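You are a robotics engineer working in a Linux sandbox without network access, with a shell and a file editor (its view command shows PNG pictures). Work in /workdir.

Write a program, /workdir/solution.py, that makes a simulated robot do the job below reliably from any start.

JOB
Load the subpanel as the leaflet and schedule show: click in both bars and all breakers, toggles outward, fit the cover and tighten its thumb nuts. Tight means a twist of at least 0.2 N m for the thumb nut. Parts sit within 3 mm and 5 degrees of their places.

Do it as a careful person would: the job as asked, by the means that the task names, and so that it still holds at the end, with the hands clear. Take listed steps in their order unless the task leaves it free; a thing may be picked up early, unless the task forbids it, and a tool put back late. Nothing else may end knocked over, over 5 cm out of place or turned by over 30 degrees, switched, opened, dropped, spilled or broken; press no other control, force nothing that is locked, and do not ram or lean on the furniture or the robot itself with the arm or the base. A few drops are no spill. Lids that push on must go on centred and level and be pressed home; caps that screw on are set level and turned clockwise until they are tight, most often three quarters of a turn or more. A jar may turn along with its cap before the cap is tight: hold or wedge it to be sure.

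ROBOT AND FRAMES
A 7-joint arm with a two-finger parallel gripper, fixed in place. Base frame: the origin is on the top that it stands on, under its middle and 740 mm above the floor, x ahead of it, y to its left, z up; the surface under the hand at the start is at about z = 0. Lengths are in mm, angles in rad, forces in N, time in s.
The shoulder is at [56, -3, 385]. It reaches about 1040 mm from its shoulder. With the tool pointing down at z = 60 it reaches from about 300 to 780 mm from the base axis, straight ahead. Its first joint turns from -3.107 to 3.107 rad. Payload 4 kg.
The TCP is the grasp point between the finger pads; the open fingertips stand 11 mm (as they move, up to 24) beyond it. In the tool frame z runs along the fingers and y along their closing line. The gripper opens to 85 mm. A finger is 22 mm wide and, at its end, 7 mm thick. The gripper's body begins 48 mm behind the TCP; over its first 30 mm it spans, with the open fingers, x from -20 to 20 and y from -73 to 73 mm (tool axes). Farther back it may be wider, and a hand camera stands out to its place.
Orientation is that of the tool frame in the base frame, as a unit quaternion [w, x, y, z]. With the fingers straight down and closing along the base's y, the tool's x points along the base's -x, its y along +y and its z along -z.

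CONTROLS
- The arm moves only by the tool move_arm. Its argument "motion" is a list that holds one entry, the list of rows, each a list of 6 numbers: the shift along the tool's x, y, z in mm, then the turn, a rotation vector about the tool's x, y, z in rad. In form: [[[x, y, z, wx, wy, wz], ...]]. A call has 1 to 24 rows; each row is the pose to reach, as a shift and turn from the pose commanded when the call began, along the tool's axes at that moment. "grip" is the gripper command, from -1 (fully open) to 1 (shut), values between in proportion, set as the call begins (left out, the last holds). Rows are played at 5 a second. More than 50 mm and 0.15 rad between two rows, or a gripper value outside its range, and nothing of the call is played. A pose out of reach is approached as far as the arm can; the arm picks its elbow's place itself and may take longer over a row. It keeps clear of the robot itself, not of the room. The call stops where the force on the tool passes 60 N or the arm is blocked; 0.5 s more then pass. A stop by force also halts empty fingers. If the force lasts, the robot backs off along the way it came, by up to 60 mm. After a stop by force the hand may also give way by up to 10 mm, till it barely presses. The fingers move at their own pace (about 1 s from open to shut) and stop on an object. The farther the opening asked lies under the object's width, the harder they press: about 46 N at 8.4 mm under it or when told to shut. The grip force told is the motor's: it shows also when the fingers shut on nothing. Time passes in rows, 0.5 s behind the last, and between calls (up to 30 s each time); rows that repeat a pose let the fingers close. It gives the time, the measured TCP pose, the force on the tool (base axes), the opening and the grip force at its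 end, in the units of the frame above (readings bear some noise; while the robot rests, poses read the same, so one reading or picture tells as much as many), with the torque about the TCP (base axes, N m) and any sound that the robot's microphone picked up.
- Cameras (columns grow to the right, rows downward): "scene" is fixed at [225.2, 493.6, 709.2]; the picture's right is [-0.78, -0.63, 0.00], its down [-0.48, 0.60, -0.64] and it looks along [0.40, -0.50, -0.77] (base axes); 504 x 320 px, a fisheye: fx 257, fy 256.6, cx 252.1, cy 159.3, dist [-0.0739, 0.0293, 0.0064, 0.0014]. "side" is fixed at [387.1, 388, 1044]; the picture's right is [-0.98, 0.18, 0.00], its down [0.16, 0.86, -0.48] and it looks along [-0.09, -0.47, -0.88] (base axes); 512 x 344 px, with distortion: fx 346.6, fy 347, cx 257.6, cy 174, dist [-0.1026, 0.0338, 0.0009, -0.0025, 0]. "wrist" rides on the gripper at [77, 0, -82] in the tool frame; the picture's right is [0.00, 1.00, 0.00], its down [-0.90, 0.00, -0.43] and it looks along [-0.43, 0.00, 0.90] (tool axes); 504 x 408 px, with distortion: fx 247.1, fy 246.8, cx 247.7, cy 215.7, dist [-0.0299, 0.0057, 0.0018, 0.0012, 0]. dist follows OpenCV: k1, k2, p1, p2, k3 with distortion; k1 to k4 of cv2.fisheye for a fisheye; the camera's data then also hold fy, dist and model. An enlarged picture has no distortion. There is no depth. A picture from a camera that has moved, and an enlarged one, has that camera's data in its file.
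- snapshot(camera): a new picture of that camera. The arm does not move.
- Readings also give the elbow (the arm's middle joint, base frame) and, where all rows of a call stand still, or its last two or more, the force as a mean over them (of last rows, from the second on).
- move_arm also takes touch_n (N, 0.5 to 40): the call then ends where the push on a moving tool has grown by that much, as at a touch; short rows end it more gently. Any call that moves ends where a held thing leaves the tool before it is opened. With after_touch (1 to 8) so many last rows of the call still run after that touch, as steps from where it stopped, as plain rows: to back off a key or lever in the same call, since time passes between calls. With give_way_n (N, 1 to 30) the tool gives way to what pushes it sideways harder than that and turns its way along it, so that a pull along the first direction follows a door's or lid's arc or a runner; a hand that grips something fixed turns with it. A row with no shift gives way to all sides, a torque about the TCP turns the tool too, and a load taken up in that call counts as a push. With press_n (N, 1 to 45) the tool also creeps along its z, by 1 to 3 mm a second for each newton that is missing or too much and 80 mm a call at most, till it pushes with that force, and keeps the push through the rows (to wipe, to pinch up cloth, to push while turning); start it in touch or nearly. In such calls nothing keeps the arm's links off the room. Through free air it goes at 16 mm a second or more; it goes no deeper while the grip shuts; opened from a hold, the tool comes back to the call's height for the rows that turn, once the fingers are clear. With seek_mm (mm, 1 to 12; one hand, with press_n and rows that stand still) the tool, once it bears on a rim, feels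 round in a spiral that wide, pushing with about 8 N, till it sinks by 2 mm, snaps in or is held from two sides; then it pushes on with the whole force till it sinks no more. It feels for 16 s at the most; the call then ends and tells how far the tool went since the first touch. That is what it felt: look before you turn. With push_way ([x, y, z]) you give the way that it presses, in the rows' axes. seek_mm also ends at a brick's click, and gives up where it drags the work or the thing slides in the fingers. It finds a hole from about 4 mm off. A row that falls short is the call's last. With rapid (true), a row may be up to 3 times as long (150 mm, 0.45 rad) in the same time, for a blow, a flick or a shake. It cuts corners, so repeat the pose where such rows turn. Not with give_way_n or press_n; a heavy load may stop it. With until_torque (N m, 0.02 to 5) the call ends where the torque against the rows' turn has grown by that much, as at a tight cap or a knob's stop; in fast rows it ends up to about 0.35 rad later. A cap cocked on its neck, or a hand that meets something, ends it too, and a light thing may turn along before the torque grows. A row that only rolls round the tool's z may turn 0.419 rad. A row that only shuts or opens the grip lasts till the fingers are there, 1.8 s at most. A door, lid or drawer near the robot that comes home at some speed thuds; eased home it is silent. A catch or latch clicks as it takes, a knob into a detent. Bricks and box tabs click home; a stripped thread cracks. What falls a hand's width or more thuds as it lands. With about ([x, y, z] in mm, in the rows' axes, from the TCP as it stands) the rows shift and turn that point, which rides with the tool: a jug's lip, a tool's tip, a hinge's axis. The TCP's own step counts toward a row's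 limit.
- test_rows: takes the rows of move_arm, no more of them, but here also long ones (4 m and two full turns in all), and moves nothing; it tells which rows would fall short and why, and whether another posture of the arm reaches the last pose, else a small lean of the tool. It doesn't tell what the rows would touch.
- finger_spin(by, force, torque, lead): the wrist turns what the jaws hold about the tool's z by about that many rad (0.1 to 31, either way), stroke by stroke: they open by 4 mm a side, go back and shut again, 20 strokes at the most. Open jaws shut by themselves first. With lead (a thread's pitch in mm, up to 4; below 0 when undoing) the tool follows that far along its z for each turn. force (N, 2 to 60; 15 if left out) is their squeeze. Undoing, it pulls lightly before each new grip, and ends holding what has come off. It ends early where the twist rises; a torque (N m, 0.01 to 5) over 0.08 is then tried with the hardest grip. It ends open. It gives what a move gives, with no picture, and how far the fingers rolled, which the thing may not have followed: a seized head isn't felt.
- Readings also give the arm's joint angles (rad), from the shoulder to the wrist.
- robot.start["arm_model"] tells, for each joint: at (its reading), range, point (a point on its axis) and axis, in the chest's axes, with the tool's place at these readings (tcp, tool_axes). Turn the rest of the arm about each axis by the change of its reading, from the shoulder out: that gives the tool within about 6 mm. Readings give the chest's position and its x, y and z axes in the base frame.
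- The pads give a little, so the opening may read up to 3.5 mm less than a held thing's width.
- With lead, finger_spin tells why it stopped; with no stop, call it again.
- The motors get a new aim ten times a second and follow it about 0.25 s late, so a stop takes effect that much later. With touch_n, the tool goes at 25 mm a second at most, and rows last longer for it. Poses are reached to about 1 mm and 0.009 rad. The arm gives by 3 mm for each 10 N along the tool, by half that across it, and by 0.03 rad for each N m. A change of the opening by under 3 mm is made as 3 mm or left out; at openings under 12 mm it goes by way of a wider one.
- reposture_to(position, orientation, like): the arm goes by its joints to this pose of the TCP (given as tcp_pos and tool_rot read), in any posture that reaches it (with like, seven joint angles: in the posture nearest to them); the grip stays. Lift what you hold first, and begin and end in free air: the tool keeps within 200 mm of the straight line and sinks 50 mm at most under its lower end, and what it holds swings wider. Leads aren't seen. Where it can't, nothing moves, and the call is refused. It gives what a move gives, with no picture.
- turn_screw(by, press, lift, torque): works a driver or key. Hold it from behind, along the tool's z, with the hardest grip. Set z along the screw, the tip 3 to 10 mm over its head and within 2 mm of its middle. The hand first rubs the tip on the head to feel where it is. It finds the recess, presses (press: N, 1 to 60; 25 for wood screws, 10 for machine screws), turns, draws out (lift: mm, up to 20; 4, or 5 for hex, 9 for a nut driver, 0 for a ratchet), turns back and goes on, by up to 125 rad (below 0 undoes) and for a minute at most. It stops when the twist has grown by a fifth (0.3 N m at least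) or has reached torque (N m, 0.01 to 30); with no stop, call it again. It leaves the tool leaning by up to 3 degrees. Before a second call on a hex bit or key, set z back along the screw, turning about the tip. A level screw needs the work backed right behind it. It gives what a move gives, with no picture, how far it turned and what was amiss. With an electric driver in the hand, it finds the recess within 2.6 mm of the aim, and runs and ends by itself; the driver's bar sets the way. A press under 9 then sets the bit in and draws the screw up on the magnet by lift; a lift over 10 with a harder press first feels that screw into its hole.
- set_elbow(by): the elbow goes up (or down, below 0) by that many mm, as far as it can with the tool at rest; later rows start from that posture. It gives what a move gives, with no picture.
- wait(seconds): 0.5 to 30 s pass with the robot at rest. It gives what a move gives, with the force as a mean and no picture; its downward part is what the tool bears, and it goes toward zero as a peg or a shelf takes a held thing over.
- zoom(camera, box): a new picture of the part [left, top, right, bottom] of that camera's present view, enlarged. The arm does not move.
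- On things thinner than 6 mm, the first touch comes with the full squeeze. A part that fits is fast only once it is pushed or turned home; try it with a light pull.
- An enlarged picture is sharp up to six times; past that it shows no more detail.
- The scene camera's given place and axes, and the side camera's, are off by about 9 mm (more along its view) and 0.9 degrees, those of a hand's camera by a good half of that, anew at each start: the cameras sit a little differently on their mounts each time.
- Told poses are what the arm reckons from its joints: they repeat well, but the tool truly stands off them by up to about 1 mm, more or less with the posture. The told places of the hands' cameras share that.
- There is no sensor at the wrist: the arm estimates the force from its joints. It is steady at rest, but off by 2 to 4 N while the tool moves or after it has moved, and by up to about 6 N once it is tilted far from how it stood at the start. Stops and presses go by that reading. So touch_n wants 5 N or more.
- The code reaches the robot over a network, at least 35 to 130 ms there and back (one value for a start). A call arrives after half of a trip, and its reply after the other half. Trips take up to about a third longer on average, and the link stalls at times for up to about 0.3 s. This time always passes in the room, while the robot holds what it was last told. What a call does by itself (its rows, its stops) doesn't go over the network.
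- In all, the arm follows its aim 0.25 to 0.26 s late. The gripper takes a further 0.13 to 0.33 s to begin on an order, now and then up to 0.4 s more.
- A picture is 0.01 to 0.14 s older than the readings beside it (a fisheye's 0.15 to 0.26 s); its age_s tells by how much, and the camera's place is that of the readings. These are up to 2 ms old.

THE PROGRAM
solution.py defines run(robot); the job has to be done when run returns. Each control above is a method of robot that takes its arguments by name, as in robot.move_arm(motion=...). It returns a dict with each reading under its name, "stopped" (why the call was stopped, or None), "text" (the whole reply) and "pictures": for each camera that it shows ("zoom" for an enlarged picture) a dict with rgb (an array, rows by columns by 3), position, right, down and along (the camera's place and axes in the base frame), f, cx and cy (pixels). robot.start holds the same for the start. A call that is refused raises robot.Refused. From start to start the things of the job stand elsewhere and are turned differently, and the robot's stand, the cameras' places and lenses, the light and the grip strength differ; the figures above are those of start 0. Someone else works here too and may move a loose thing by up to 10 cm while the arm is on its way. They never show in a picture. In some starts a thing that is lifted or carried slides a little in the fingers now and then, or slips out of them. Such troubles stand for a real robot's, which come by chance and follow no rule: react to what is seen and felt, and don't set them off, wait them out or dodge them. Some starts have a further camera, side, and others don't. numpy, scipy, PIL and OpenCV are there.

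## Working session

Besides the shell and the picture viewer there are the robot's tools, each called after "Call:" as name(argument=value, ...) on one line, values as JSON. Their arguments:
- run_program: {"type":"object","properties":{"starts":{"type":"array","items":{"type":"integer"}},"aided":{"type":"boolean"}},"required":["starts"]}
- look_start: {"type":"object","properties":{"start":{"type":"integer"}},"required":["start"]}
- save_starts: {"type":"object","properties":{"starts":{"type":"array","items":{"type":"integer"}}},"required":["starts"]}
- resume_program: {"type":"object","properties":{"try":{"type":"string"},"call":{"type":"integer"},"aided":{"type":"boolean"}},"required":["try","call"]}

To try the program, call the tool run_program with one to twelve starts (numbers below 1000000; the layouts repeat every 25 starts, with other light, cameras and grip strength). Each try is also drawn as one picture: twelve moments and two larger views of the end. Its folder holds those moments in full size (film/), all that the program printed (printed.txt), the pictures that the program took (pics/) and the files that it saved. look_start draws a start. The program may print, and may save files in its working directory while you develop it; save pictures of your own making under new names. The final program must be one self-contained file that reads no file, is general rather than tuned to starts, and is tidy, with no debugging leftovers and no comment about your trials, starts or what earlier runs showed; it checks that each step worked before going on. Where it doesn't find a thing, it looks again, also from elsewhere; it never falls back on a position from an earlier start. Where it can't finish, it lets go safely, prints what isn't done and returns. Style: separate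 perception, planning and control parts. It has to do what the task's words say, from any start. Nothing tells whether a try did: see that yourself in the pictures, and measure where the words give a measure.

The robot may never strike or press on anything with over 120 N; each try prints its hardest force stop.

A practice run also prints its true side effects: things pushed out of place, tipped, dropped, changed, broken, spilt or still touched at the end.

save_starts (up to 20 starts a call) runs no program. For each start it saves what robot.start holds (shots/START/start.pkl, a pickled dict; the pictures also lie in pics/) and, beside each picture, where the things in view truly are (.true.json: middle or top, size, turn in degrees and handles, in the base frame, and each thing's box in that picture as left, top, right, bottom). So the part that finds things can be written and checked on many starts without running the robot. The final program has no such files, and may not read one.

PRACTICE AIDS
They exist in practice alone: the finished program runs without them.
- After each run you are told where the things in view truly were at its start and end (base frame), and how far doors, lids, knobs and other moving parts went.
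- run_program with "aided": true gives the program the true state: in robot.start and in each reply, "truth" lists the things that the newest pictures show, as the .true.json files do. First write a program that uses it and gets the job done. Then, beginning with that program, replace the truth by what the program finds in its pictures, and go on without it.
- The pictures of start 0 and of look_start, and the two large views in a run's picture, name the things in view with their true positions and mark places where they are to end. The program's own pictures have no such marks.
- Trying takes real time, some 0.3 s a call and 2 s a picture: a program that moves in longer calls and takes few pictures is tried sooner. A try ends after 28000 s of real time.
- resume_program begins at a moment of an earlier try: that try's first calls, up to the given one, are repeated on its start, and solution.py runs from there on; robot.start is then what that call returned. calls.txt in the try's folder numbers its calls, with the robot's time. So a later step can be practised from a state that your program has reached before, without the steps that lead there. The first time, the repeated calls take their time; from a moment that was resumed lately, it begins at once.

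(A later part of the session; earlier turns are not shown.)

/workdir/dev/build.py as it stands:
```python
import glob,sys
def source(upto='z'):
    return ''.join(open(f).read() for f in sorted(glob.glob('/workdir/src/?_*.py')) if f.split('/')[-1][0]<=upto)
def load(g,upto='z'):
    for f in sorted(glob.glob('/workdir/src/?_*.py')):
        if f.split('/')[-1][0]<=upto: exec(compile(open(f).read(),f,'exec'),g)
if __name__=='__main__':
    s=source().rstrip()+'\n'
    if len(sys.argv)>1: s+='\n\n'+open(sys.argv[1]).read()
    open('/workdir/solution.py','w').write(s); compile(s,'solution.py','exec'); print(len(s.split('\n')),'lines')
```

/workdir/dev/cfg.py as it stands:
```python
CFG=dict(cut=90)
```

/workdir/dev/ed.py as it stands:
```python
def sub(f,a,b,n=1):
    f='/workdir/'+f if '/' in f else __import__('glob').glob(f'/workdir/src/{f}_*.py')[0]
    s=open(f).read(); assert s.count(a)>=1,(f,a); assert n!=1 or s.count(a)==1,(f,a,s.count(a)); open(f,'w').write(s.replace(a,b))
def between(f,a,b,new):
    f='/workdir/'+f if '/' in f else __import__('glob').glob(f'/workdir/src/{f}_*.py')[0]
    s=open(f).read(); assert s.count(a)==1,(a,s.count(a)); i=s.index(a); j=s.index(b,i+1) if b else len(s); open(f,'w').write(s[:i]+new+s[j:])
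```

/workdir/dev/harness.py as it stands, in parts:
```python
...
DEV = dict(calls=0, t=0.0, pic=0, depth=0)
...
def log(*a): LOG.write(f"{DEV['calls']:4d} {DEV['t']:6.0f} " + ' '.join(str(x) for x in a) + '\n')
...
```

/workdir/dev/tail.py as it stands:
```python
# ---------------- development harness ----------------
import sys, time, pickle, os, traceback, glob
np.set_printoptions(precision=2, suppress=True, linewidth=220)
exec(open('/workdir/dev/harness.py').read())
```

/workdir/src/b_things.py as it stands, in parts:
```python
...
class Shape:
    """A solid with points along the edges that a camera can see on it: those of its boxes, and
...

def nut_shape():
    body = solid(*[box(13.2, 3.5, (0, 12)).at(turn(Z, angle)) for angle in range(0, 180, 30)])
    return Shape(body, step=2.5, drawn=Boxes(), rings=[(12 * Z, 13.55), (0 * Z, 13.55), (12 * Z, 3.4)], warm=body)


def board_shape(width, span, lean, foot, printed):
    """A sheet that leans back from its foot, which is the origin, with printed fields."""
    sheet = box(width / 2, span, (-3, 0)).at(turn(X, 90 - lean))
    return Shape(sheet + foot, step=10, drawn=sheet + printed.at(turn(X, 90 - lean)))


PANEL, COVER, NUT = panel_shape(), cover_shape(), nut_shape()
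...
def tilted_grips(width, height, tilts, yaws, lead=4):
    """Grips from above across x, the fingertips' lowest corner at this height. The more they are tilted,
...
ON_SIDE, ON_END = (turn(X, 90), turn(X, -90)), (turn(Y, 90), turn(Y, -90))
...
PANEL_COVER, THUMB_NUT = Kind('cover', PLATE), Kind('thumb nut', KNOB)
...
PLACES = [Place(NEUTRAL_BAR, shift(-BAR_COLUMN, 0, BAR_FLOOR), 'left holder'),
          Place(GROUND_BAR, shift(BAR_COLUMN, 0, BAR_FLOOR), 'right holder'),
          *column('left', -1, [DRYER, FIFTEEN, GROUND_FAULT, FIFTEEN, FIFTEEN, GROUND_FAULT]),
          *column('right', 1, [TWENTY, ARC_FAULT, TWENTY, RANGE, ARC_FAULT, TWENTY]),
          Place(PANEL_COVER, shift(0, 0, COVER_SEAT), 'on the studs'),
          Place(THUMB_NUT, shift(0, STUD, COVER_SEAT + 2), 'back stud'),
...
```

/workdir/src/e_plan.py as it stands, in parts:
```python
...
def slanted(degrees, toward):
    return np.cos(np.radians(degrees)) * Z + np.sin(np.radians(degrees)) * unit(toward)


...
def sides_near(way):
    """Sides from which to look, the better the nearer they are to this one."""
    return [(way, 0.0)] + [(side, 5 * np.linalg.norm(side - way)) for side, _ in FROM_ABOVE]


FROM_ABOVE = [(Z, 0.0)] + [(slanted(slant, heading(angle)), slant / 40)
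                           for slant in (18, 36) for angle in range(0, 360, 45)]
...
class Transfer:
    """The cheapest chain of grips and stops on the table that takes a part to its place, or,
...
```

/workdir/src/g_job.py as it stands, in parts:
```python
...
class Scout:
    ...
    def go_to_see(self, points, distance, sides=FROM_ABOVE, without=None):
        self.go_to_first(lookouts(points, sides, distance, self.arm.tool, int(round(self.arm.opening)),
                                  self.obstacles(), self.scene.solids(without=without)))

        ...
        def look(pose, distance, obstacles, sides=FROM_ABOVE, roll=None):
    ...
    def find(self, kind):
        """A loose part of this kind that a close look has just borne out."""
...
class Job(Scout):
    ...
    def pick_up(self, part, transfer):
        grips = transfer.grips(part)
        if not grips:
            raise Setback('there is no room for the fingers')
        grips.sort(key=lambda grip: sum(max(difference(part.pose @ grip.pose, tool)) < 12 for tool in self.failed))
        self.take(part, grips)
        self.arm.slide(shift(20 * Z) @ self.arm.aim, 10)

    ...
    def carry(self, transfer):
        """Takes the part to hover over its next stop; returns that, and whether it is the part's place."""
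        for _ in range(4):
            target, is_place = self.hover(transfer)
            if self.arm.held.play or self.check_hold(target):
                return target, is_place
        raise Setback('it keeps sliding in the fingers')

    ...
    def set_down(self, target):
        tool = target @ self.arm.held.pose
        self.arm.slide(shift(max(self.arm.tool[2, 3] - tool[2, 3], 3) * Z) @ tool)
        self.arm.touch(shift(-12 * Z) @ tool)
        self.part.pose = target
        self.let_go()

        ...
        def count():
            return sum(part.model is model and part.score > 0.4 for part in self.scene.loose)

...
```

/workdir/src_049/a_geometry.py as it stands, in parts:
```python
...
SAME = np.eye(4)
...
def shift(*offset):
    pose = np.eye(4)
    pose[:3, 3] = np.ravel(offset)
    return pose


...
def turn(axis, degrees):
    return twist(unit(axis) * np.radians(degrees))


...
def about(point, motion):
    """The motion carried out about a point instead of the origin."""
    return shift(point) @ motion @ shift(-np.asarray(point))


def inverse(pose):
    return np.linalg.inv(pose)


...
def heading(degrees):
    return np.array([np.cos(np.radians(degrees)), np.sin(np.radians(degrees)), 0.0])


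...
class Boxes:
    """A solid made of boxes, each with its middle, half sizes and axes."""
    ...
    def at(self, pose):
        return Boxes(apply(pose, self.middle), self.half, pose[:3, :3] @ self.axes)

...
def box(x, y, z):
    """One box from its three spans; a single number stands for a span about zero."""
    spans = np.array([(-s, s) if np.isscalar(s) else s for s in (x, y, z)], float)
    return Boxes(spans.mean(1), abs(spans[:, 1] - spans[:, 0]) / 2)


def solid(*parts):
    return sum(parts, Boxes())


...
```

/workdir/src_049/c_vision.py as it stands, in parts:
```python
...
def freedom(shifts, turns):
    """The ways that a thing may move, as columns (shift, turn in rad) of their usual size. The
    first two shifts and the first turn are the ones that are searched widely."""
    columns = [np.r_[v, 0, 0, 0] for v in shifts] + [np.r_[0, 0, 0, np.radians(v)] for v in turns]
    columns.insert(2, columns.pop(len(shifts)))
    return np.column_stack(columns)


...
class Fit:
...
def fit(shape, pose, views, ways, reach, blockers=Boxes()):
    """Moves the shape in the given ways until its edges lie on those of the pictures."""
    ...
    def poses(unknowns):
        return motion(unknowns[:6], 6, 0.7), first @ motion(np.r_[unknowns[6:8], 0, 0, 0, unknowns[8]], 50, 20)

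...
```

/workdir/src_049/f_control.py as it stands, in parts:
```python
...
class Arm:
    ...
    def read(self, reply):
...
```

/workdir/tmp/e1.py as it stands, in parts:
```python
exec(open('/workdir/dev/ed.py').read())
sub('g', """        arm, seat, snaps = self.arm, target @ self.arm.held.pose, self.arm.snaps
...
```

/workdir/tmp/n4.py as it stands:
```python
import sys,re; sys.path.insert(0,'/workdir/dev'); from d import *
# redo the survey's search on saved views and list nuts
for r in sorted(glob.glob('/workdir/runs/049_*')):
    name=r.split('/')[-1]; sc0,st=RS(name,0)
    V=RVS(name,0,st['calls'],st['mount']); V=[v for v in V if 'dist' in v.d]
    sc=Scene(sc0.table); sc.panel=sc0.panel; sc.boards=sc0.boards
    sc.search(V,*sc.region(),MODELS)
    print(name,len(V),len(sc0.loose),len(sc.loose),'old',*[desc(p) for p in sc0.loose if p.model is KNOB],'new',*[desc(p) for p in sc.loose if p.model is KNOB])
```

View /workdir/tmp/m.png

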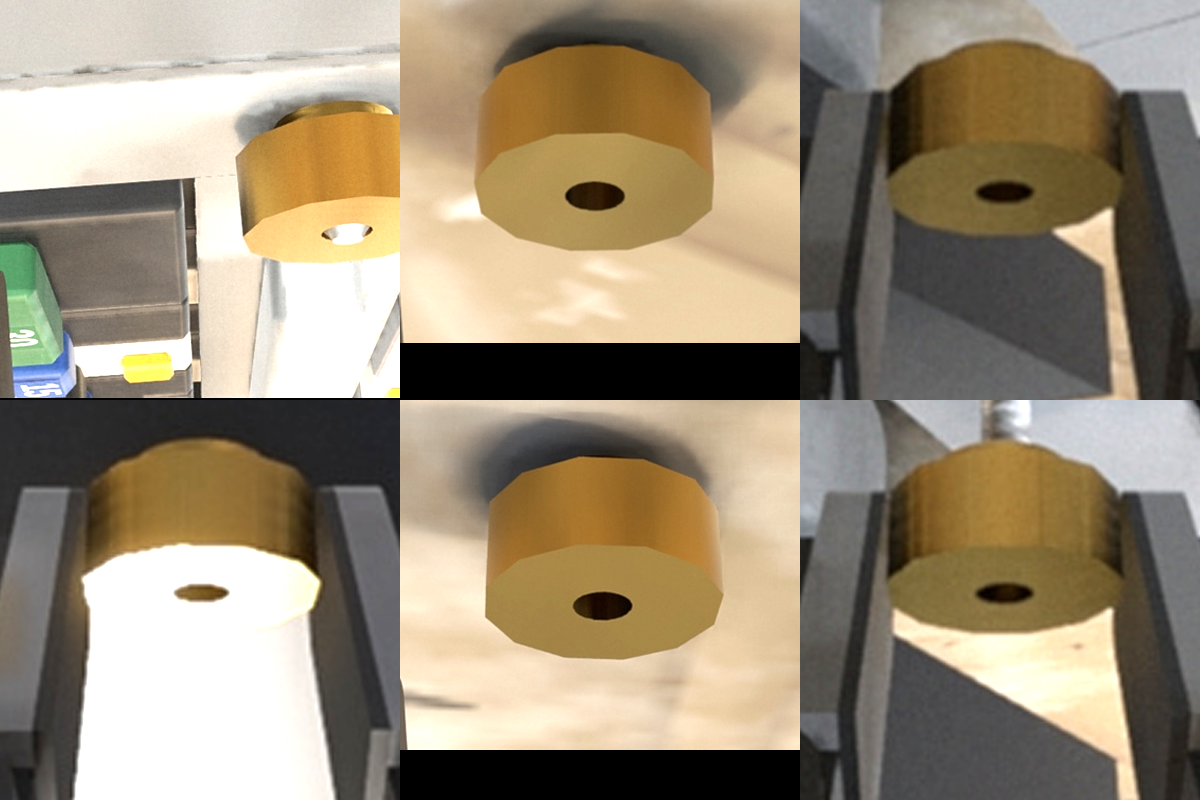

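```bash
cd /workdir && sed -n 196,325p src/b_things.py
```

```text
        across = max(3.5 - half + 11 * abs(cos), half - 25)
        if 15 <= angle <= 105:
            tip = side * across * Y + (45.7 + 11 * sin + 1.3 * max(0, -cos) * (half - across)) * Z
            grips += pinches(X, 42, side * sin * Y + cos * Z, tip, 0.5 * abs(cos))
        grips += pinches(X, 76, side * sin * Y + cos * Z, side * across * Y + 26 * Z, 0.8, False)
        grips += pinches(Y, 2 * half, side * sin * X + cos * Z, 12 * side * sin * X + (26 + 10 * cos) * Z, 0.8, False)
    for side, end, angle in itertools.product((-1, 1), (-1, 1), range(0, 76, 15)):
        sin, cos = sine_cosine(angle)
        tip = end * (23 + 11 * cos) * X + side * max(3.5 - half + 11 * sin, half - 25) * Y + 22 * Z
        grips += pinches(Z, 44, end * sin * X + side * cos * Y, tip, 1.2, False)
    return grips


def bar_grips(shape):
    """By the sides, which fits into the holder, or by top and bottom."""
    grips, end = [], shape.high[1] - 12
    for angle, along in itertools.product(range(-60, 61, 15), (-end, -16, 0, 16, end)):
        sin, cos = sine_cosine(angle)
        rise, drawback = 11 * abs(sin), 0.6 * sin ** 2 + abs(along) / 40
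        grips += pinches(X, 14, sin * Y + cos * Z, (along - 4 * sin) * Y + (4.5 + rise) * Z, drawback, abs(along) < 20)
        for side in (-1, 1):
            tip = (along - 4 * sin) * Y + side * (rise - 4.5) * X + 9 * Z
            grips += pinches(Z, 18, sin * Y + side * cos * X, tip, drawback, False)
    return grips


def tilted_grips(width, height, tilts, yaws, lead=4):
    """Grips from above across x, the fingertips' lowest corner at this height. The more they are tilted,
    the farther past the middle they reach, by `lead`."""
    grips = []
    for tilt, yaw in itertools.product(tilts, yaws):
        (sin, cos), spin = sine_cosine(tilt), turn(Z, yaw)
        tip = -np.clip(lead * sin, -7, 7) * Y + (height + 11 * abs(sin)) * Z
        grips += pinches(apply(spin, X), width, apply(spin, sin * Y + cos * Z), apply(spin, tip), 2 * sin ** 2)
    return grips


@dataclass(eq=False)
class Model:
    """A shape of part, with the ways that it can be gripped, lie on the table, and be turned in its place."""
    shape: Shape
    grips: list
    hover: float                # how far over its place it is held to be measured
    yaws: tuple = (0,)
    lying: tuple = (SAME,)      # how it may be found
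    fallen: tuple = ()          # how else it may lie after a fall
    parked: tuple = (SAME,)     # how it may be set down

    def rests(self, tips):
        return [resting(self.shape, tip) for tip in tips]


ON_SIDE, ON_END = (turn(X, 90), turn(X, -90)), (turn(Y, 90), turn(Y, -90))
ONE_POLE, TWO_POLE = (Model(shape, breaker_grips(shape), 76, (0,), (SAME, *ON_SIDE), ON_END, (SAME, *ON_SIDE))
                      for shape in (SINGLE, DOUBLE))
LONG, SHORT = (Model(shape, bar_grips(shape), 45, (0, 180), (SAME, turn(Y, 90)), (),
                     (SAME, turn(Y, 90), turn(Y, -90), turn(X, 90), turn(X, -90))) for shape in (LONG_BAR, SHORT_BAR))
PLATE = Model(COVER, tilted_grips(16, 4.5, range(-40, 41, 10), [0]), 32, (0, 180))
KNOB = Model(NUT, tilted_grips(25, 3, range(-40, 41, 10), range(0, 180, 30)), 42, range(0, 360, 30))
BREAKERS, BARS = (ONE_POLE, TWO_POLE), (LONG, SHORT)
MODELS = (PLATE, *BREAKERS, *BARS, KNOB)


@dataclass(eq=False)
class Kind:
    """A kind of part. Breakers differ in how light the body is against the table, and in the
    toggle's shade against the body."""
    name: str
    model: Model
    lightness: float = None
    toggle: tuple = None


DRYER = Kind('dryer breaker', TWO_POLE, -0.55, (0.12, -0.05, 0.3))
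RANGE = Kind('range breaker', TWO_POLE, 0.13, (-0.32, 0.97, -0.04))
FIFTEEN = Kind('15 A breaker', ONE_POLE, -0.55, (0.21, -0.49, -0.08))
TWENTY = Kind('20 A breaker', ONE_POLE, 0.13, (-0.45, 0.74, -0.29))
GROUND_FAULT = Kind('ground fault breaker', ONE_POLE, 0.5, (-1.3, 0.0, 0.0))
ARC_FAULT = Kind('arc fault breaker', ONE_POLE, 0.5, (-0.76, -0.14, -0.23))
NEUTRAL_BAR, GROUND_BAR = Kind('neutral bar', LONG), Kind('ground bar', SHORT)
PANEL_COVER, THUMB_NUT = Kind('cover', PLATE), Kind('thumb nut', KNOB)
KINDS = [DRYER, RANGE, FIFTEEN, TWENTY, GROUND_FAULT, ARC_FAULT, NEUTRAL_BAR, GROUND_BAR, PANEL_COVER, THUMB_NUT]


@dataclass(eq=False)
class Place:
    """Where a part belongs, in the panel's frame."""
    kind: Kind
    pose: np.ndarray
    where: str

    def seats(self, panel):
        """The poses that its part may have there."""
        return [panel @ self.pose @ turn(Z, yaw) for yaw in self.kind.model.yaws]


def column(name, side, kinds):
    """The places of one column of the schedule, from the lugs to the front, toggles outward."""
    places, edge = [], 3.5 * PITCH
    for number, kind in enumerate(kinds, 1):
        width = PITCH * (2 if kind.model is TWO_POLE else 1)
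        pose = shift(side * COLUMN, edge - width / 2, SLOT_FLOOR) @ turn(Z, 90 - 90 * side)
        places.append(Place(kind, pose, f'{name} column, place {number}'))
        edge -= width
    return places


# In the leaflet's order.
PLACES = [Place(NEUTRAL_BAR, shift(-BAR_COLUMN, 0, BAR_FLOOR), 'left holder'),
          Place(GROUND_BAR, shift(BAR_COLUMN, 0, BAR_FLOOR), 'right holder'),
          *column('left', -1, [DRYER, FIFTEEN, GROUND_FAULT, FIFTEEN, FIFTEEN, GROUND_FAULT]),
          *column('right', 1, [TWENTY, ARC_FAULT, TWENTY, RANGE, ARC_FAULT, TWENTY]),
          Place(PANEL_COVER, shift(0, 0, COVER_SEAT), 'on the studs'),
          Place(THUMB_NUT, shift(0, STUD, COVER_SEAT + 2), 'back stud'),
          Place(THUMB_NUT, shift(0, -STUD, COVER_SEAT + 2), 'front stud')]


def schedule_entry(place):
    """The field that the schedule shows for a breaker, and the label in it."""
    side, (_, along, _) = np.sign(place.pose[0, 3]), place.pose[:3, 3]
    half = 1.083 * place.kind.model.shape.high[1] - 0.4
    entry = box((5 * side, 99 * side), half, (0, 0.3)) + box((55 * side, 89 * side), half - 5, (0.3, 0.6))
    return entry.at(shift(0, 135.5 + 1.083 * along, 0))


SCHEDULE_BOARD = board_shape(220, (15, 315), 25, box(80, (-8, 70), (0, 20)),
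                             solid(*(schedule_entry(place) for place in PLACES if place.kind.model in BREAKERS)))
# What shows of the loaded panel through the cover.
LOADED = Shape(solid(*(place.kind.model.shape.body.at(place.pose) for place in PLACES if place.kind.model in BREAKERS)),
               step=5, bevel=0.35, rings=[(np.array([0, side * STUD, STUD_TOP]), 3.0) for side in (-1, 1)])
```

```bash
cd /workdir && grep -H "thumb nut.*trying again" runs/*/printed.txt | cut -c1-150
```

```text
runs/031_start3/printed.txt:thumb nut, front stud: it does not go in; trying again
runs/045_start349/printed.txt:thumb nut, front stud: it is no longer where it was; trying again
runs/045_start349/printed.txt:thumb nut, front stud: there is no room for the fingers; trying again
runs/049_start400/printed.txt:thumb nut, back stud: it does not go in; trying again
runs/049_start404/printed.txt:thumb nut, back stud: it does not go in; trying again
runs/049_start404/printed.txt:thumb nut, front stud: it slipped out of the fingers; trying again
```

```bash
cd /workdir && cat > tmp/n9.py <<'E'
import sys,re; sys.path.insert(0,'/workdir/dev'); from d import *
def shape(R,L,H,r,c):
    body = solid(*[box(R*.975, R*.26, (L, H)).at(turn(Z, angle)) for angle in range(0, 180, 30)])
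    return Shape(body, step=1.5, drawn=Boxes(), rings=[(H * Z, R), (L * Z, R), (H * Z, r),(0*Z,c)], warm=body)
keys=[(R,L,H,3.3,c) for R in (13.15,13.3,13.45) for L,H in ((3,14),(3,15),(4,15),(4,16),(5,15),(5,16)) for c in (6,7,8,9)]; S={k:shape(*k) for k in keys}
tot={k:[] for k in keys}
for name,n in (('049_start403',874),('045_start334',818),('049_start403',879),('049_start401',962),('045_start326',0)):
    try: v=RV(name,n)
    except Exception: continue
    if not v.d['held']: continue
    pose=v.tool@inverse(v.d['held'][0])
    for k in keys: tot[k].append(max(fit(S[k],shift(dz*Z)@pose,[v],freedom([3*X,3*Y,3*Z],[1*Z,1*X,1*Y]),4).weight for dz in (-2,0)))
for k in sorted(keys,key=lambda k:-np.mean(tot[k]))[:12]: print(k,np.round(tot[k]))
E
python tmp/n9.py; sed -n '1,205p' src/d_search.py
```

```text
(13.15, 4, 15, 3.3, 8) [147. 147. 151.]
(13.3, 4, 15, 3.3, 8) [148. 144. 152.]
(13.15, 3, 14, 3.3, 9) [146. 146. 148.]
(13.15, 3, 15, 3.3, 9) [147. 141. 151.]
(13.3, 3, 15, 3.3, 9) [147. 141. 151.]
(13.45, 4, 15, 3.3, 8) [144. 144. 149.]
(13.45, 4, 16, 3.3, 8) [145. 139. 152.]
(13.3, 4, 16, 3.3, 8) [145. 136. 151.]
(13.45, 3, 15, 3.3, 9) [145. 141. 147.]
(13.3, 3, 14, 3.3, 9) [142. 139. 147.]
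(13.15, 4, 16, 3.3, 8) [144. 133. 146.]
(13.15, 5, 16, 3.3, 6) [139. 137. 142.]
# ======================================================================================
# Perception: searching the table for things
# ======================================================================================

def shade(rgb):
    """Lightness, warmth (red over blue) and greenness of colours, each on a log scale."""
    return np.log(np.asarray(rgb, np.float32) + 8) @ np.float32([[1 / 3, 1, -0.5], [1 / 3, 0, 1], [1 / 3, -1, -0.5]])


def table_shade(views):
    """The shade of the wooden top, which makes up the warmer part of the ground round the robot."""
    ground = np.array([radius * heading(angle) for radius in range(200, 600, 20) for angle in range(-90, 90, 3)])
    shades = np.vstack([shade(view.colours(ground[view.shows(ground, Boxes())])) for view in views])
    return np.median(shades[shades[:, 1] > np.percentile(shades[:, 1], 45)], axis=0)


class PlanMap:
    """The edges and tints that several pictures agree on, as seen from straight above, level by level."""
    WAYS = 12
    GREY, NOT_GREY, WARM, NOT_WARM = range(WAYS, WAYS + 4)

    def __init__(self, views, table, low, high, cell, blockers=Boxes()):
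        self.views, self.table, self.blockers = views, table, blockers
        self.low, self.cell = np.array(low[:2], float), cell
        self.size = ((np.array(high[:2]) - self.low) / cell).astype(int) // 4 * 4
        self.levels = {}

    def layer(self, view, height):
        """One picture laid flat at this height: edge directions (as doubled angles), warmth and weight."""
        columns, rows = ((np.arange(n // 4) * 4 + 1.5) * self.cell + start for n, start in zip(self.size, self.low))
        points = np.stack(np.meshgrid(columns, rows, height), -1)[:, :, 0]
        steepness = unit(view.eye - points)[..., 2]
        usable = view.frames(points, 6) & (steepness > 0.55)
        if not usable.any():
            return 0.0
        usable[usable] = ~(view.fingers.grown(3) + self.blockers).hide(points[usable], view.eye)
        weight = cv2.erode((usable * steepness ** 4).astype(np.float32), np.ones((2, 2)))
        pixels, weight = (cv2.resize(a.astype(np.float32), self.size) for a in (view.project(points), weight))
        per_cell = self.cell * view.focal[0] / (view.eye[2] - height)
        flat = view.sample(cv2.GaussianBlur(view.tone, (0, 0), 0.4 * per_cell), pixels)
        dx, dy = cv2.Sobel(flat, -1, 1, 0, scale=1 / 8), cv2.Sobel(flat, -1, 0, 1, scale=1 / 8)
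        xx, yy, xy = (cv2.transform(a * b, np.ones((1, 3))) for a, b in ((dx, dx), (dy, dy), (dx, dy)))
        energy = xx + yy + 0.45 ** 2
        warmth = 2 * np.log(flat[..., 0] / flat[..., 2]) - self.table[1]
        return np.stack([(xx - yy) / energy, 2 * xy / energy, warmth, np.ones_like(xx)]) * weight

    def level(self, height):
        """Votes (up to 100) in each cell for an edge facing each of the ways, and for the tints."""
        if height not in self.levels:
            total = np.zeros((4, *self.size[::-1]), np.float32)
            for view in self.views:
                total += self.layer(view, height)
            cos, sin, warmth, sure = total / (total[3] + 0.03)
            doubled = 2 * np.pi * np.arange(self.WAYS) / self.WAYS
            edges = [np.maximum(cos * np.cos(a) + sin * np.sin(a), -0.2) for a in doubled]
            grey, warm = (np.clip(10 * sign * warmth - 1.4, -1, 1) * sure for sign in (-1, 1))
            self.levels[height] = [(100 * image).astype(np.int16) for image in edges + [grey, -grey, warm, -warm]]
        return self.levels[height]

    def match(self, shape, rest, count):
        """The most likely poses of a shape that rests like this."""
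        points, facing, tint = plan_marks(shape, rest)
        levels = [self.level(int(round(z / 8) * 8)) for z in points[:, 2]]
        radius = np.linalg.norm(points[:, :2], axis=1).max()
        pad = int(radius / self.cell) + 2
        padded = {id(level): [np.pad(image, pad) for image in level] for level in {id(l): l for l in levels}.values()}
        width, depth = self.size
        best, best_yaw = np.zeros((depth, width), np.int16), np.zeros((depth, width), np.float32)
        for yaw in np.arange(-180, 180, np.degrees(1.5 * self.cell / radius)):
            cells = np.rint(apply(turn(Z, yaw), points)[:, :2] / self.cell).astype(int) + pad
            ways = np.rint((facing + np.radians(yaw)) / np.pi * self.WAYS).astype(int) % self.WAYS
            votes = np.zeros_like(best)
            for level, channel, (u, v) in zip(levels, np.where(tint, tint, ways), cells):
                votes += padded[id(level)][channel][v:v + depth, u:u + width]
            best_yaw[votes > best] = yaw
            np.maximum(best, votes, out=best)
        found = []
        for _ in range(count):
            v, u = np.unravel_index(best.argmax(), best.shape)
            if best[v, u] < 15 * len(points):
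                break
            pose = shift(*(self.low + self.cell * np.array([u, v])), 0) @ turn(Z, best_yaw[v, u]) @ rest
            found.append(Fit(pose, best[v, u] / 100 / len(points)))
            cv2.circle(best, (int(u), int(v)), int(max(0.3 * radius, 12) / self.cell), 0, -1)
        return found


def plan_marks(shape, rest):
    """What a resting shape shows from above: points, with the way that the edge there faces or
    else the tint to be found there. Points just round the shape are to show the table."""
    def some(rows, count):
        return np.resize(dice.permutation(rows), (count * bool(len(rows)), 5))

    dice = np.random.default_rng(0)
    points, tangents = apply(rest, shape.points), shape.tangents @ rest[:3, :3].T
    upper = shape.outline & (abs(tangents[:, 2]) < 0.1) & (points[:, 2] > 1)
    for side in range(0, 360, 90):
        eye = apply(inverse(rest), 5000 * Z + 100 * heading(side))
        upper &= ~shape.body.grown(-0.15).hide(shape.sharp + 0.5 * rest[2, :3], eye)
    marks = [some(np.column_stack([points, np.arctan2(tangents[:, 0], -tangents[:, 1]), 0 * upper])[upper], 96)]

    body, margin = shape.body.at(rest), 2 + 0.03 * shape.radius
    spots = dice.uniform(-1, 1, (3000, 3)) * (shape.radius + 4 * margin) * (X + Y)
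    tops = spots + body.top(spots)[:, None] * Z
    around = np.array([body.top(spots + margin * k * heading(a)) > 0 for k in (1, 3) for a in range(0, 360, 45)])
    warm = (shape.warm.at(rest).distance(tops) < 1.5).any(0)
    inner = around[:8].all(0) & (tops[:, 2] > 0)
    beside = around[8:].any(0) & ~around[:8].any(0) & (tops[:, 2] == 0)
    outside = PlanMap.NOT_GREY if (inner & ~warm).any() else PlanMap.NOT_WARM
    for chosen, tint in ((inner & ~warm, PlanMap.GREY), (inner & warm, PlanMap.WARM), (beside, outside)):
        marks.append(some(np.column_stack([tops, 0 * warm, tint + 0 * warm])[chosen], 32))
    marks = np.vstack(marks)
    return marks[:, :3], marks[:, 3], marks[:, 4].astype(int)


class SpaceMap:
    """Votes throughout a space for edges that the known solids don't account for, and for blank
    faces where those should show edges. With them a shape is found at any height and slant."""
    RISE, LEVELS, SLANTS = 8, 18, 260
    BLANK = PlanMap.WAYS

    def __init__(self, views, table, low, high, cell, solids):
        known = Shape(solids[np.linalg.norm(solids.half, axis=1) < 300], step=4)
        plans = [PlanMap(pictures, table, low, high, cell, solids)
                 for pictures in (views, [view.sketch(known) for view in views])]
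        heights = self.RISE * np.arange(self.LEVELS)
        seen, due = (np.stack([plan.level(height)[:self.BLANK] for height in heights], 1) for plan in plans)
        edges = np.maximum(seen, -10) * (1 - np.clip(due / 100, 0, 1))
        self.votes = np.vstack([edges, [np.minimum(due.max(0), 50) - seen.max(0)]]).astype(np.int16)
        self.low, self.cell = plans[0].low, np.array([cell, cell, self.RISE])

    def match(self, shape):
        """For each way that the shape may be turned, the pose that suits best; the likeliest first."""
        pad, found = (shape.radius / self.cell).astype(int) + 2, []
        padded = np.pad(self.votes, [(0, 0)] + [(n, n) for n in pad[::-1]])
        padded[:, :pad[2]] = -100
        _, height, depth, width = np.subtract(self.votes.shape, (0, 4, 0, 0))
        for k in range(self.SLANTS):
            slant = np.degrees(np.arccos(1 - (2 * k + 1) / self.SLANTS))
            rest = turn(Y, slant) @ turn(Z, 137.5 * k) @ shift(-shape.middle)
            points, facing = space_marks(shape, rest)
            for yaw in np.arange(0, 360, np.degrees(1.7 * self.cell[0] / shape.radius)):
                cells = np.rint(apply(turn(Z, yaw), points) / self.cell).astype(int) + pad
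                ways = np.rint((facing + np.radians(yaw)) / np.pi * PlanMap.WAYS).astype(int) % PlanMap.WAYS
                votes = np.zeros((height, depth, width), np.int16)
                for channel, (u, v, w) in itertools.zip_longest(ways, cells.tolist(), fillvalue=self.BLANK):
                    votes += padded[channel, w:w + height, v:v + depth, u:u + width]
                spot = np.unravel_index(votes.argmax(), votes.shape)[::-1] * self.cell + [*self.low, 0]
                found.append(Fit(shift(spot) @ turn(Z, yaw) @ rest, votes.max() / np.sqrt(len(points))))
        return [each.pose for each in sorted(found, key=lambda each: -each.score)]


def space_marks(shape, rest):
    """What a slanting shape shows from above: points on its edges and then on its faces, and the ways
    that the edges face."""
    def thinned(points, share):
        return np.unique(np.rint(points[:, :2] / (share * shape.radius)), axis=0, return_index=True)[1]

    eye, tangents = shape.middle + 5000 * rest[2, :3], shape.tangents @ rest[:3, :3].T
    seen = shape.outline & (abs(tangents[:, 2]) < 0.75)
    seen &= ~shape.body.grown(-0.15).hide(shape.sharp + 0.5 * rest[2, :3], eye)
    edges = apply(rest, shape.points[seen])
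    faces = np.vstack([shape.body.faces(share)[0] for share in (0.25, 0.5, 0.75)])
    faces = apply(rest, faces[~shape.body.hide(faces, eye)])
    faces = faces[np.linalg.norm((faces[:, None] - edges)[..., :2], axis=2).min(1) > 5]
    some = thinned(edges, 0.16)
    return np.vstack([edges[some], faces[thinned(faces, 0.2)]]), np.arctan2(tangents[:, 0], -tangents[:, 1])[seen][some]


def shown_share(view, shape, pose, blockers):
    return view.shows(apply(pose, shape.points[::len(shape.points) // 30 + 1]) + 0.5 * Z, blockers).mean()


def covered(view, points, blockers):
    """Tells round which points on the table a picture shows enough to find a part there."""
    framed = np.all([view.shows(points + 30 * heading(angle), Boxes()) for angle in range(0, 360, 90)], axis=0)
    return framed & view.shows(points, blockers) & (unit(view.eye - points)[:, 2] > 0.72)


def best_views(views, shape, pose, blockers, count=3):
    """The pictures that show most of a thing, and most sharply."""
    worth = np.array([shown_share(view, shape, pose, blockers) ** 2 / view.grain(pose[:3, 3]) for view in views])
    return [views[i] for i in np.argsort(-worth)[:count] if worth[i] > 0.15 * worth.max()]


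def face_shades(boxes, share, solids, views, steepest=-0.5):
    """The shades that pictures show on the faces of some boxes; `steepest` leaves out upright faces."""
    points, normals = boxes.faces(share)
    shades = [np.zeros((0, 3))]
    for view in views:
        facing = points[((unit(view.eye - points) * normals).sum(1) > 0.35) & (normals[:, 2] > steepest)]
        shades.append(shade(view.colours(facing[view.shows(facing, solids)])))
    return np.vstack(shades)


def breaker_misfits(model, pose, views, blockers, table):
    """How badly the colours of body and toggle suit each kind of breaker of this width."""
    boxes = model.shape.body.at(pose)
    body = face_shades(boxes[:2], 0.6, boxes + blockers, views, steepest=0.5)
    toggle = face_shades(boxes[2:3], 0.45, boxes + blockers, views)
    misfits = {}
    for kind in (kind for kind in KINDS if kind.model is model):
        misfits[kind] = abs(np.median(body[:, 0]) - table[0] - kind.lightness) if len(body) else 0.5
        if len(body) and len(toggle):
            seen, due = np.array([np.median(toggle, 0) - np.median(body, 0), kind.toggle]) * [0.4, 1, 2]
```

```bash
cd /workdir && python - <<'E'
exec(open('/workdir/dev/ed.py').read())
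between('b',"def nut_shape():","def board_shape",'''def nut_shape():
    """A head with flats on a narrow collar."""
    body = solid(*[part.at(turn(Z, angle)) for part in (box(13, 3.4, (4, 15)), box(7.8, 2, (0, 4)))
                   for angle in range(0, 180, 30)])
    rings = [(15 * Z, 13.3), (4 * Z, 13.3), (0 * Z, 8.0), (15 * Z, 3.3), (0 * Z, 3.3)]
    return Shape(body, step=2.5, drawn=Boxes(), rings=rings, warm=body)


''')
sub('b','''@dataclass(eq=False)
class Model:
''','''def nut_grips():
    """Across its flats, from either end. The most tilted ones turn it over, by way of standing it on its rim."""
    yaws = range(0, 180, 30)
    return (tilted_grips(25, 4, range(-40, 41, 10), yaws) + tilted_grips(25, 4, (-45, 45), yaws, lead=3)
            + [replace(grip, pose=about(7.5 * Z, OVER) @ grip.pose, firm=False)
               for grip in tilted_grips(25, 2.8, (-45, -20, 0, 20, 45), yaws, lead=3)])


@dataclass(eq=False)
class Model:
''')
sub('b',"ON_SIDE, ON_END = (turn(X, 90), turn(X, -90)), (turn(Y, 90), turn(Y, -90))","ON_SIDE, ON_END, OVER = (turn(X, 90), turn(X, -90)), (turn(Y, 90), turn(Y, -90)), turn(X, 180)")
sub('b',"KNOB = Model(NUT, tilted_grips(25, 3, range(-40, 41, 10), range(0, 180, 30)), 42, range(0, 360, 30))",
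"KNOB = Model(NUT, nut_grips(), 42, range(0, 360, 30), (SAME,), (ON_SIDE[0],), (SAME, OVER, *ON_SIDE, *ON_END))")
E
sed -n 205,240p src/d_search.py; sed -n 150,190p src/b_things.py; cat dev/x_drop2.py; time python tmp/n4.py | sed 's/thumb nut //g' | cut -c1-260
```

```text
            seen, due = np.array([np.median(toggle, 0) - np.median(body, 0), kind.toggle]) * [0.4, 1, 2]
            misfits[kind] += np.linalg.norm(seen - due * np.clip(seen @ due / (due @ due), 0.6, 1.6))
        else:
            misfits[kind] += 0.25
    return misfits


def screw_evidence(shape, pose, views, blockers):
    """Above 0 where the pictures show screws on the bar's top or a plain bottom, below 0 for the opposite."""
    along = np.arange(5 - shape.high[1], shape.high[1] - 5, 0.5).reshape(-1, 20)
    evidence = 0.0
    for view, (height, sign) in itertools.product(views, ((17.6, 1), (-0.2, -1))):
        points = apply(pose, along[..., None] * Y + height * Z)
        slant = sign * unit(view.eye - points[:, 10]) @ pose[:3, 2]
        usable = (slant > 0.3) & (view.grain(points[0, 0]) < 2.2 * slant)
        usable &= view.shows(points[:, 0], blockers) & view.shows(points[:, -1], blockers)
        if usable.sum() >= 3:
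            profile = shade(view.colours(points[usable])).mean(0)
            ripple = np.linalg.norm(np.fft.rfft(profile, axis=0)[1:4]) / 10
            evidence += sign * np.clip(np.log(ripple / 0.025), -1, 1)
    return evidence


@dataclass(eq=False)
class Part:
    model: Model
    pose: np.ndarray
    score: float = 0.0
    misfits: dict = field(default_factory=dict)     # how badly it suits each kind
    grain: float = np.inf                           # mm per pixel in the sharpest picture of it
    screws: float = 0.0                             # how clearly a bar's screws were seen

    @property
    def kind(self):
        return min(self.misfits, key=self.misfits.get)

STAND = solid(box((-90, 121), (-130, 216), (67, 101)), box(22, 22, (101, 1200)).at(shift(-55, 161, 0)),
              *[box(127, 34, (0, 67)).at(turn(Z, angle)) for angle in range(0, 180, 30)],
              box(50, 50, (101, 440)).at(shift(60, 0, 0)))
TABLE = box(2000, 2000, (-50, -1))
PANEL_HULL = box(144.8, 124.8, (0, 65.6))
# The work keeps within this far of the panel, which stands in the middle of the worktop.
FENCE = mirrored(box((670, 2000), 2000, (0, 1200)), X) + mirrored(box(670, (540, 2000), (0, 1200)), Y)


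def resting(shape, tip):
    """The pose in which the shape, tipped over like this, lies on the table above the origin."""
    corners = apply(tip, shape.body.corners())
    middle = (corners.min(0) + corners.max(0)) / 2
    return shift(-middle[0], -middle[1], -corners[:, 2].min()) @ tip


@dataclass(eq=False)
class Grip:
    pose: np.ndarray        # of the tool, in the part's frame
    width: float
    drawback: float = 0.0
    firm: bool = True       # whether the part can be pressed home by it
    play: float = 0.0       # how much wider the part may come to lie askew between the pads

    def opening(self, in_panel=False):
        """How far the fingers stand open to come to the part and to leave it."""
        return int(min(self.width + max(6 if in_panel else 12, self.play + 7), FULL_OPENING))


def pinches(closing, width, toward_hand, tip, drawback=0.0, firm=True):
    """The two grips, one for each side of the camera, that put the fingertips' middle at `tip`."""
    return [Grip(frame(tip + fingertip(width) * toward_hand, side * np.cross(closing, toward_hand), -toward_hand),
                 width, drawback, firm) for side in (1, -1)]


def sine_cosine(degrees):
    return np.sin(np.radians(degrees)), np.cos(np.radians(degrees))


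def breaker_grips(shape):
    """By the ends of the raised block, either within its width, to go in beside a neighbour, or
# dev hook: let parts fall over the panel as a slip would, and leave the rest to the job
_rng = np.random.default_rng()
_hover = Job.hover
def hover(self, transfer):
    r = _hover(self, transfer); k = DEV['step']; arm = self.arm
    if 'drops' not in DEV: DEV['drops'] = sorted(_rng.choice(CFG['among'], CFG['count'], replace=False).tolist()); log('DROPS', DEV['drops'])
    if r[1] and k in DEV['drops']:
        DEV['drops'].remove(k); panel = self.scene.panel; goals = []
        while len(goals) < 10:
            T = shift(apply(panel, [_rng.uniform(-130, 130), _rng.uniform(-110, 110), _rng.uniform(130, 170)])) @ turn(Z, _rng.uniform(0, 360)) @ turn(X, _rng.uniform(0, 30)) @ DOWN
            if Posture(T).room[0] > 5: goals.append(T)
        self.go_to_first(goals); log('DROP', self.part.kind.name, (inverse(panel) @ arm.tool)[:3, 3].round())
        arm.robot.move_arm(motion=[[[0] * 6]], grip=-1.0); arm.robot.move_arm(motion=[[[0] * 6]], grip=1.0)
        arm.play([arm.aim])
    return r
Job.hover = hover
wrap(Scout, 'rummage', lambda s, m, spot, n: (spot.round(), n), lambda s, r, *a: (desc(r), r and r.lodged))
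wrap(Job, 'look_for_fallen', lambda s: '', lambda s, r: len(s.astray))
049_start400 22 16 16 old <[ 260 -435    8] +z s=0.72 g=1.5> <[ -13 -684    8] +z s=0.69 g=1.5> new <[ -13 -684    8] +z s=0.82 g=1.5> <[ 260 -435    8] +z s=0.80 g=1.5>
049_start401 24 17 17 old <[ 561 -230    8] +z s=0.55 g=1.5> <[ 431 -325    8] +z s=0.52 g=1.5> new <[ 560 -230    8] +z s=0.67 g=1.5> <[ 430 -325    8] +z s=0.59 g=1.4>
049_start402 23 17 17 old <[ 539 -138    8] +z s=0.63 g=1.6> <[465  10   8] +z s=0.59 g=1.5> new <[465  10   7] +z s=0.71 g=1.5> <[ 538 -138    8] +z s=0.65 g=1.6>
049_start403 24 17 17 old <[ 485 -327    8] +z s=0.65 g=1.5> <[465  85   8] +z s=0.62 g=1.7> new <[ 485 -327    8] +z s=0.73 g=1.5> <[465  85   7] +z s=0.66 g=1.7>
049_start404 20 17 17 old <[633  -4   8] +z s=0.71 g=1.4> <[ 671 -146    8] +z s=0.66 g=1.4> new <[633  -4   8] +z s=0.84 g=1.4> <[ 671 -146    7] +z s=0.75 g=1.4>
049_start405 21 17 17 old <[ 589 -304    8] +z s=0.73 g=1.5> <[ 448 -295    8] +z s=0.70 g=1.5> new <[ 589 -304    8] +z s=0.78 g=1.5> <[ 448 -295    7] +z s=0.78 g=1.5>
049_start406 24 17 17 old <[ 529 -245    8] +z s=0.60 g=1.6> <[ 466 -234    7] +z s=0.55 g=1.5> new <[ 529 -245    8] +z s=0.72 g=1.6> <[ 466 -234    8] +z s=0.71 g=1.5>
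049_start407 25 17 17 old <[ 451 -343    8] +z s=0.56 g=1.6> <[ 453 -222    7] +z s=0.53 g=1.5> new <[ 451 -343    8] +z s=0.70 g=1.6> <[ 452 -222    8] +z s=0.68 g=1.5>
049_start416 22 17 17 old <[ 522 -127    8] +z s=0.67 g=1.6> <[480   5   8] +z s=0.60 g=1.5> new <[ 522 -127    8] +z s=0.74 g=1.5> <[480   5   7] +z s=0.70 g=1.5>
049_start418 21 18 18 old <[564 -68   8] +z s=0.65 g=1.5> <[ 495 -133    8] +z s=0.64 g=1.6> new <[564 -68   8] +z s=0.73 g=1.5> <[ 495 -132    8] +z s=0.70 g=1.6>
real	1m8.718s
user	1m18.569s
sys	0m1.187s
```

```bash
cd /workdir && cat > dev/x_flip.py <<'E'
# dev hook: turn nuts over before the job gets to them
_complete = Job.complete
def _shots(self, part, tag):
    corners = part.body.corners()
    for way, dist in ((None, 260), (slanted(36, heading(200)), 240), (slanted(36, heading(70)), 240)):
        with suppress(Setback):
            self.go_to_see(corners, dist, FROM_ABOVE if way is None else sides_near(way), without=part)
            self.arm.look(); v = self.arm.look(corners, 25); log('SHOT', tag, v.n, *part.pose[:3].ravel().round(3))
def complete(self, place):
    k = PLACES.index(place)
    if k >= 15 and CFG['flip'][k - 15] and k not in DEV.setdefault('flipped', []):
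        DEV['flipped'].append(k); DEV['step'] = k
        part = self.find(THUMB_NUT)
        if CFG.get('shots'): _shots(self, part, 'up')
        for tag, up in (('rim', 0), ('over', -1))[:CFG['flip'][k - 15]]:
            transfer = Transfer(self.scene, part, None)
            transfer.remaining = np.where(abs(transfer.poses[:, 2, 2] - up) < 0.1, transfer.remaining, np.inf)
            transfer.once_held = (transfer.costs + transfer.remaining[:, None]).min(0)
            self.pick_up(part, transfer); self.set_down(self.carry(transfer)[0])
            if CFG.get('shots'): _shots(self, part, tag)
        part.pose, part.score = shift(part.middle * (X + Y)), 0.0
    return _complete(self, place)
Job.complete = complete
E
echo "CFG=dict(cut=110, skip=list(range(15))+[16], extra='/workdir/dev/x_flip.py', flip=(2,0), shots=True)" > dev/cfg.py; python - <<'E'
s=open('/workdir/dev/harness.py').read()
print(s.count("if 'extra' in CFG"))
E
python dev/build.py dev/tail.py
```

```text
1
2361 lines
```

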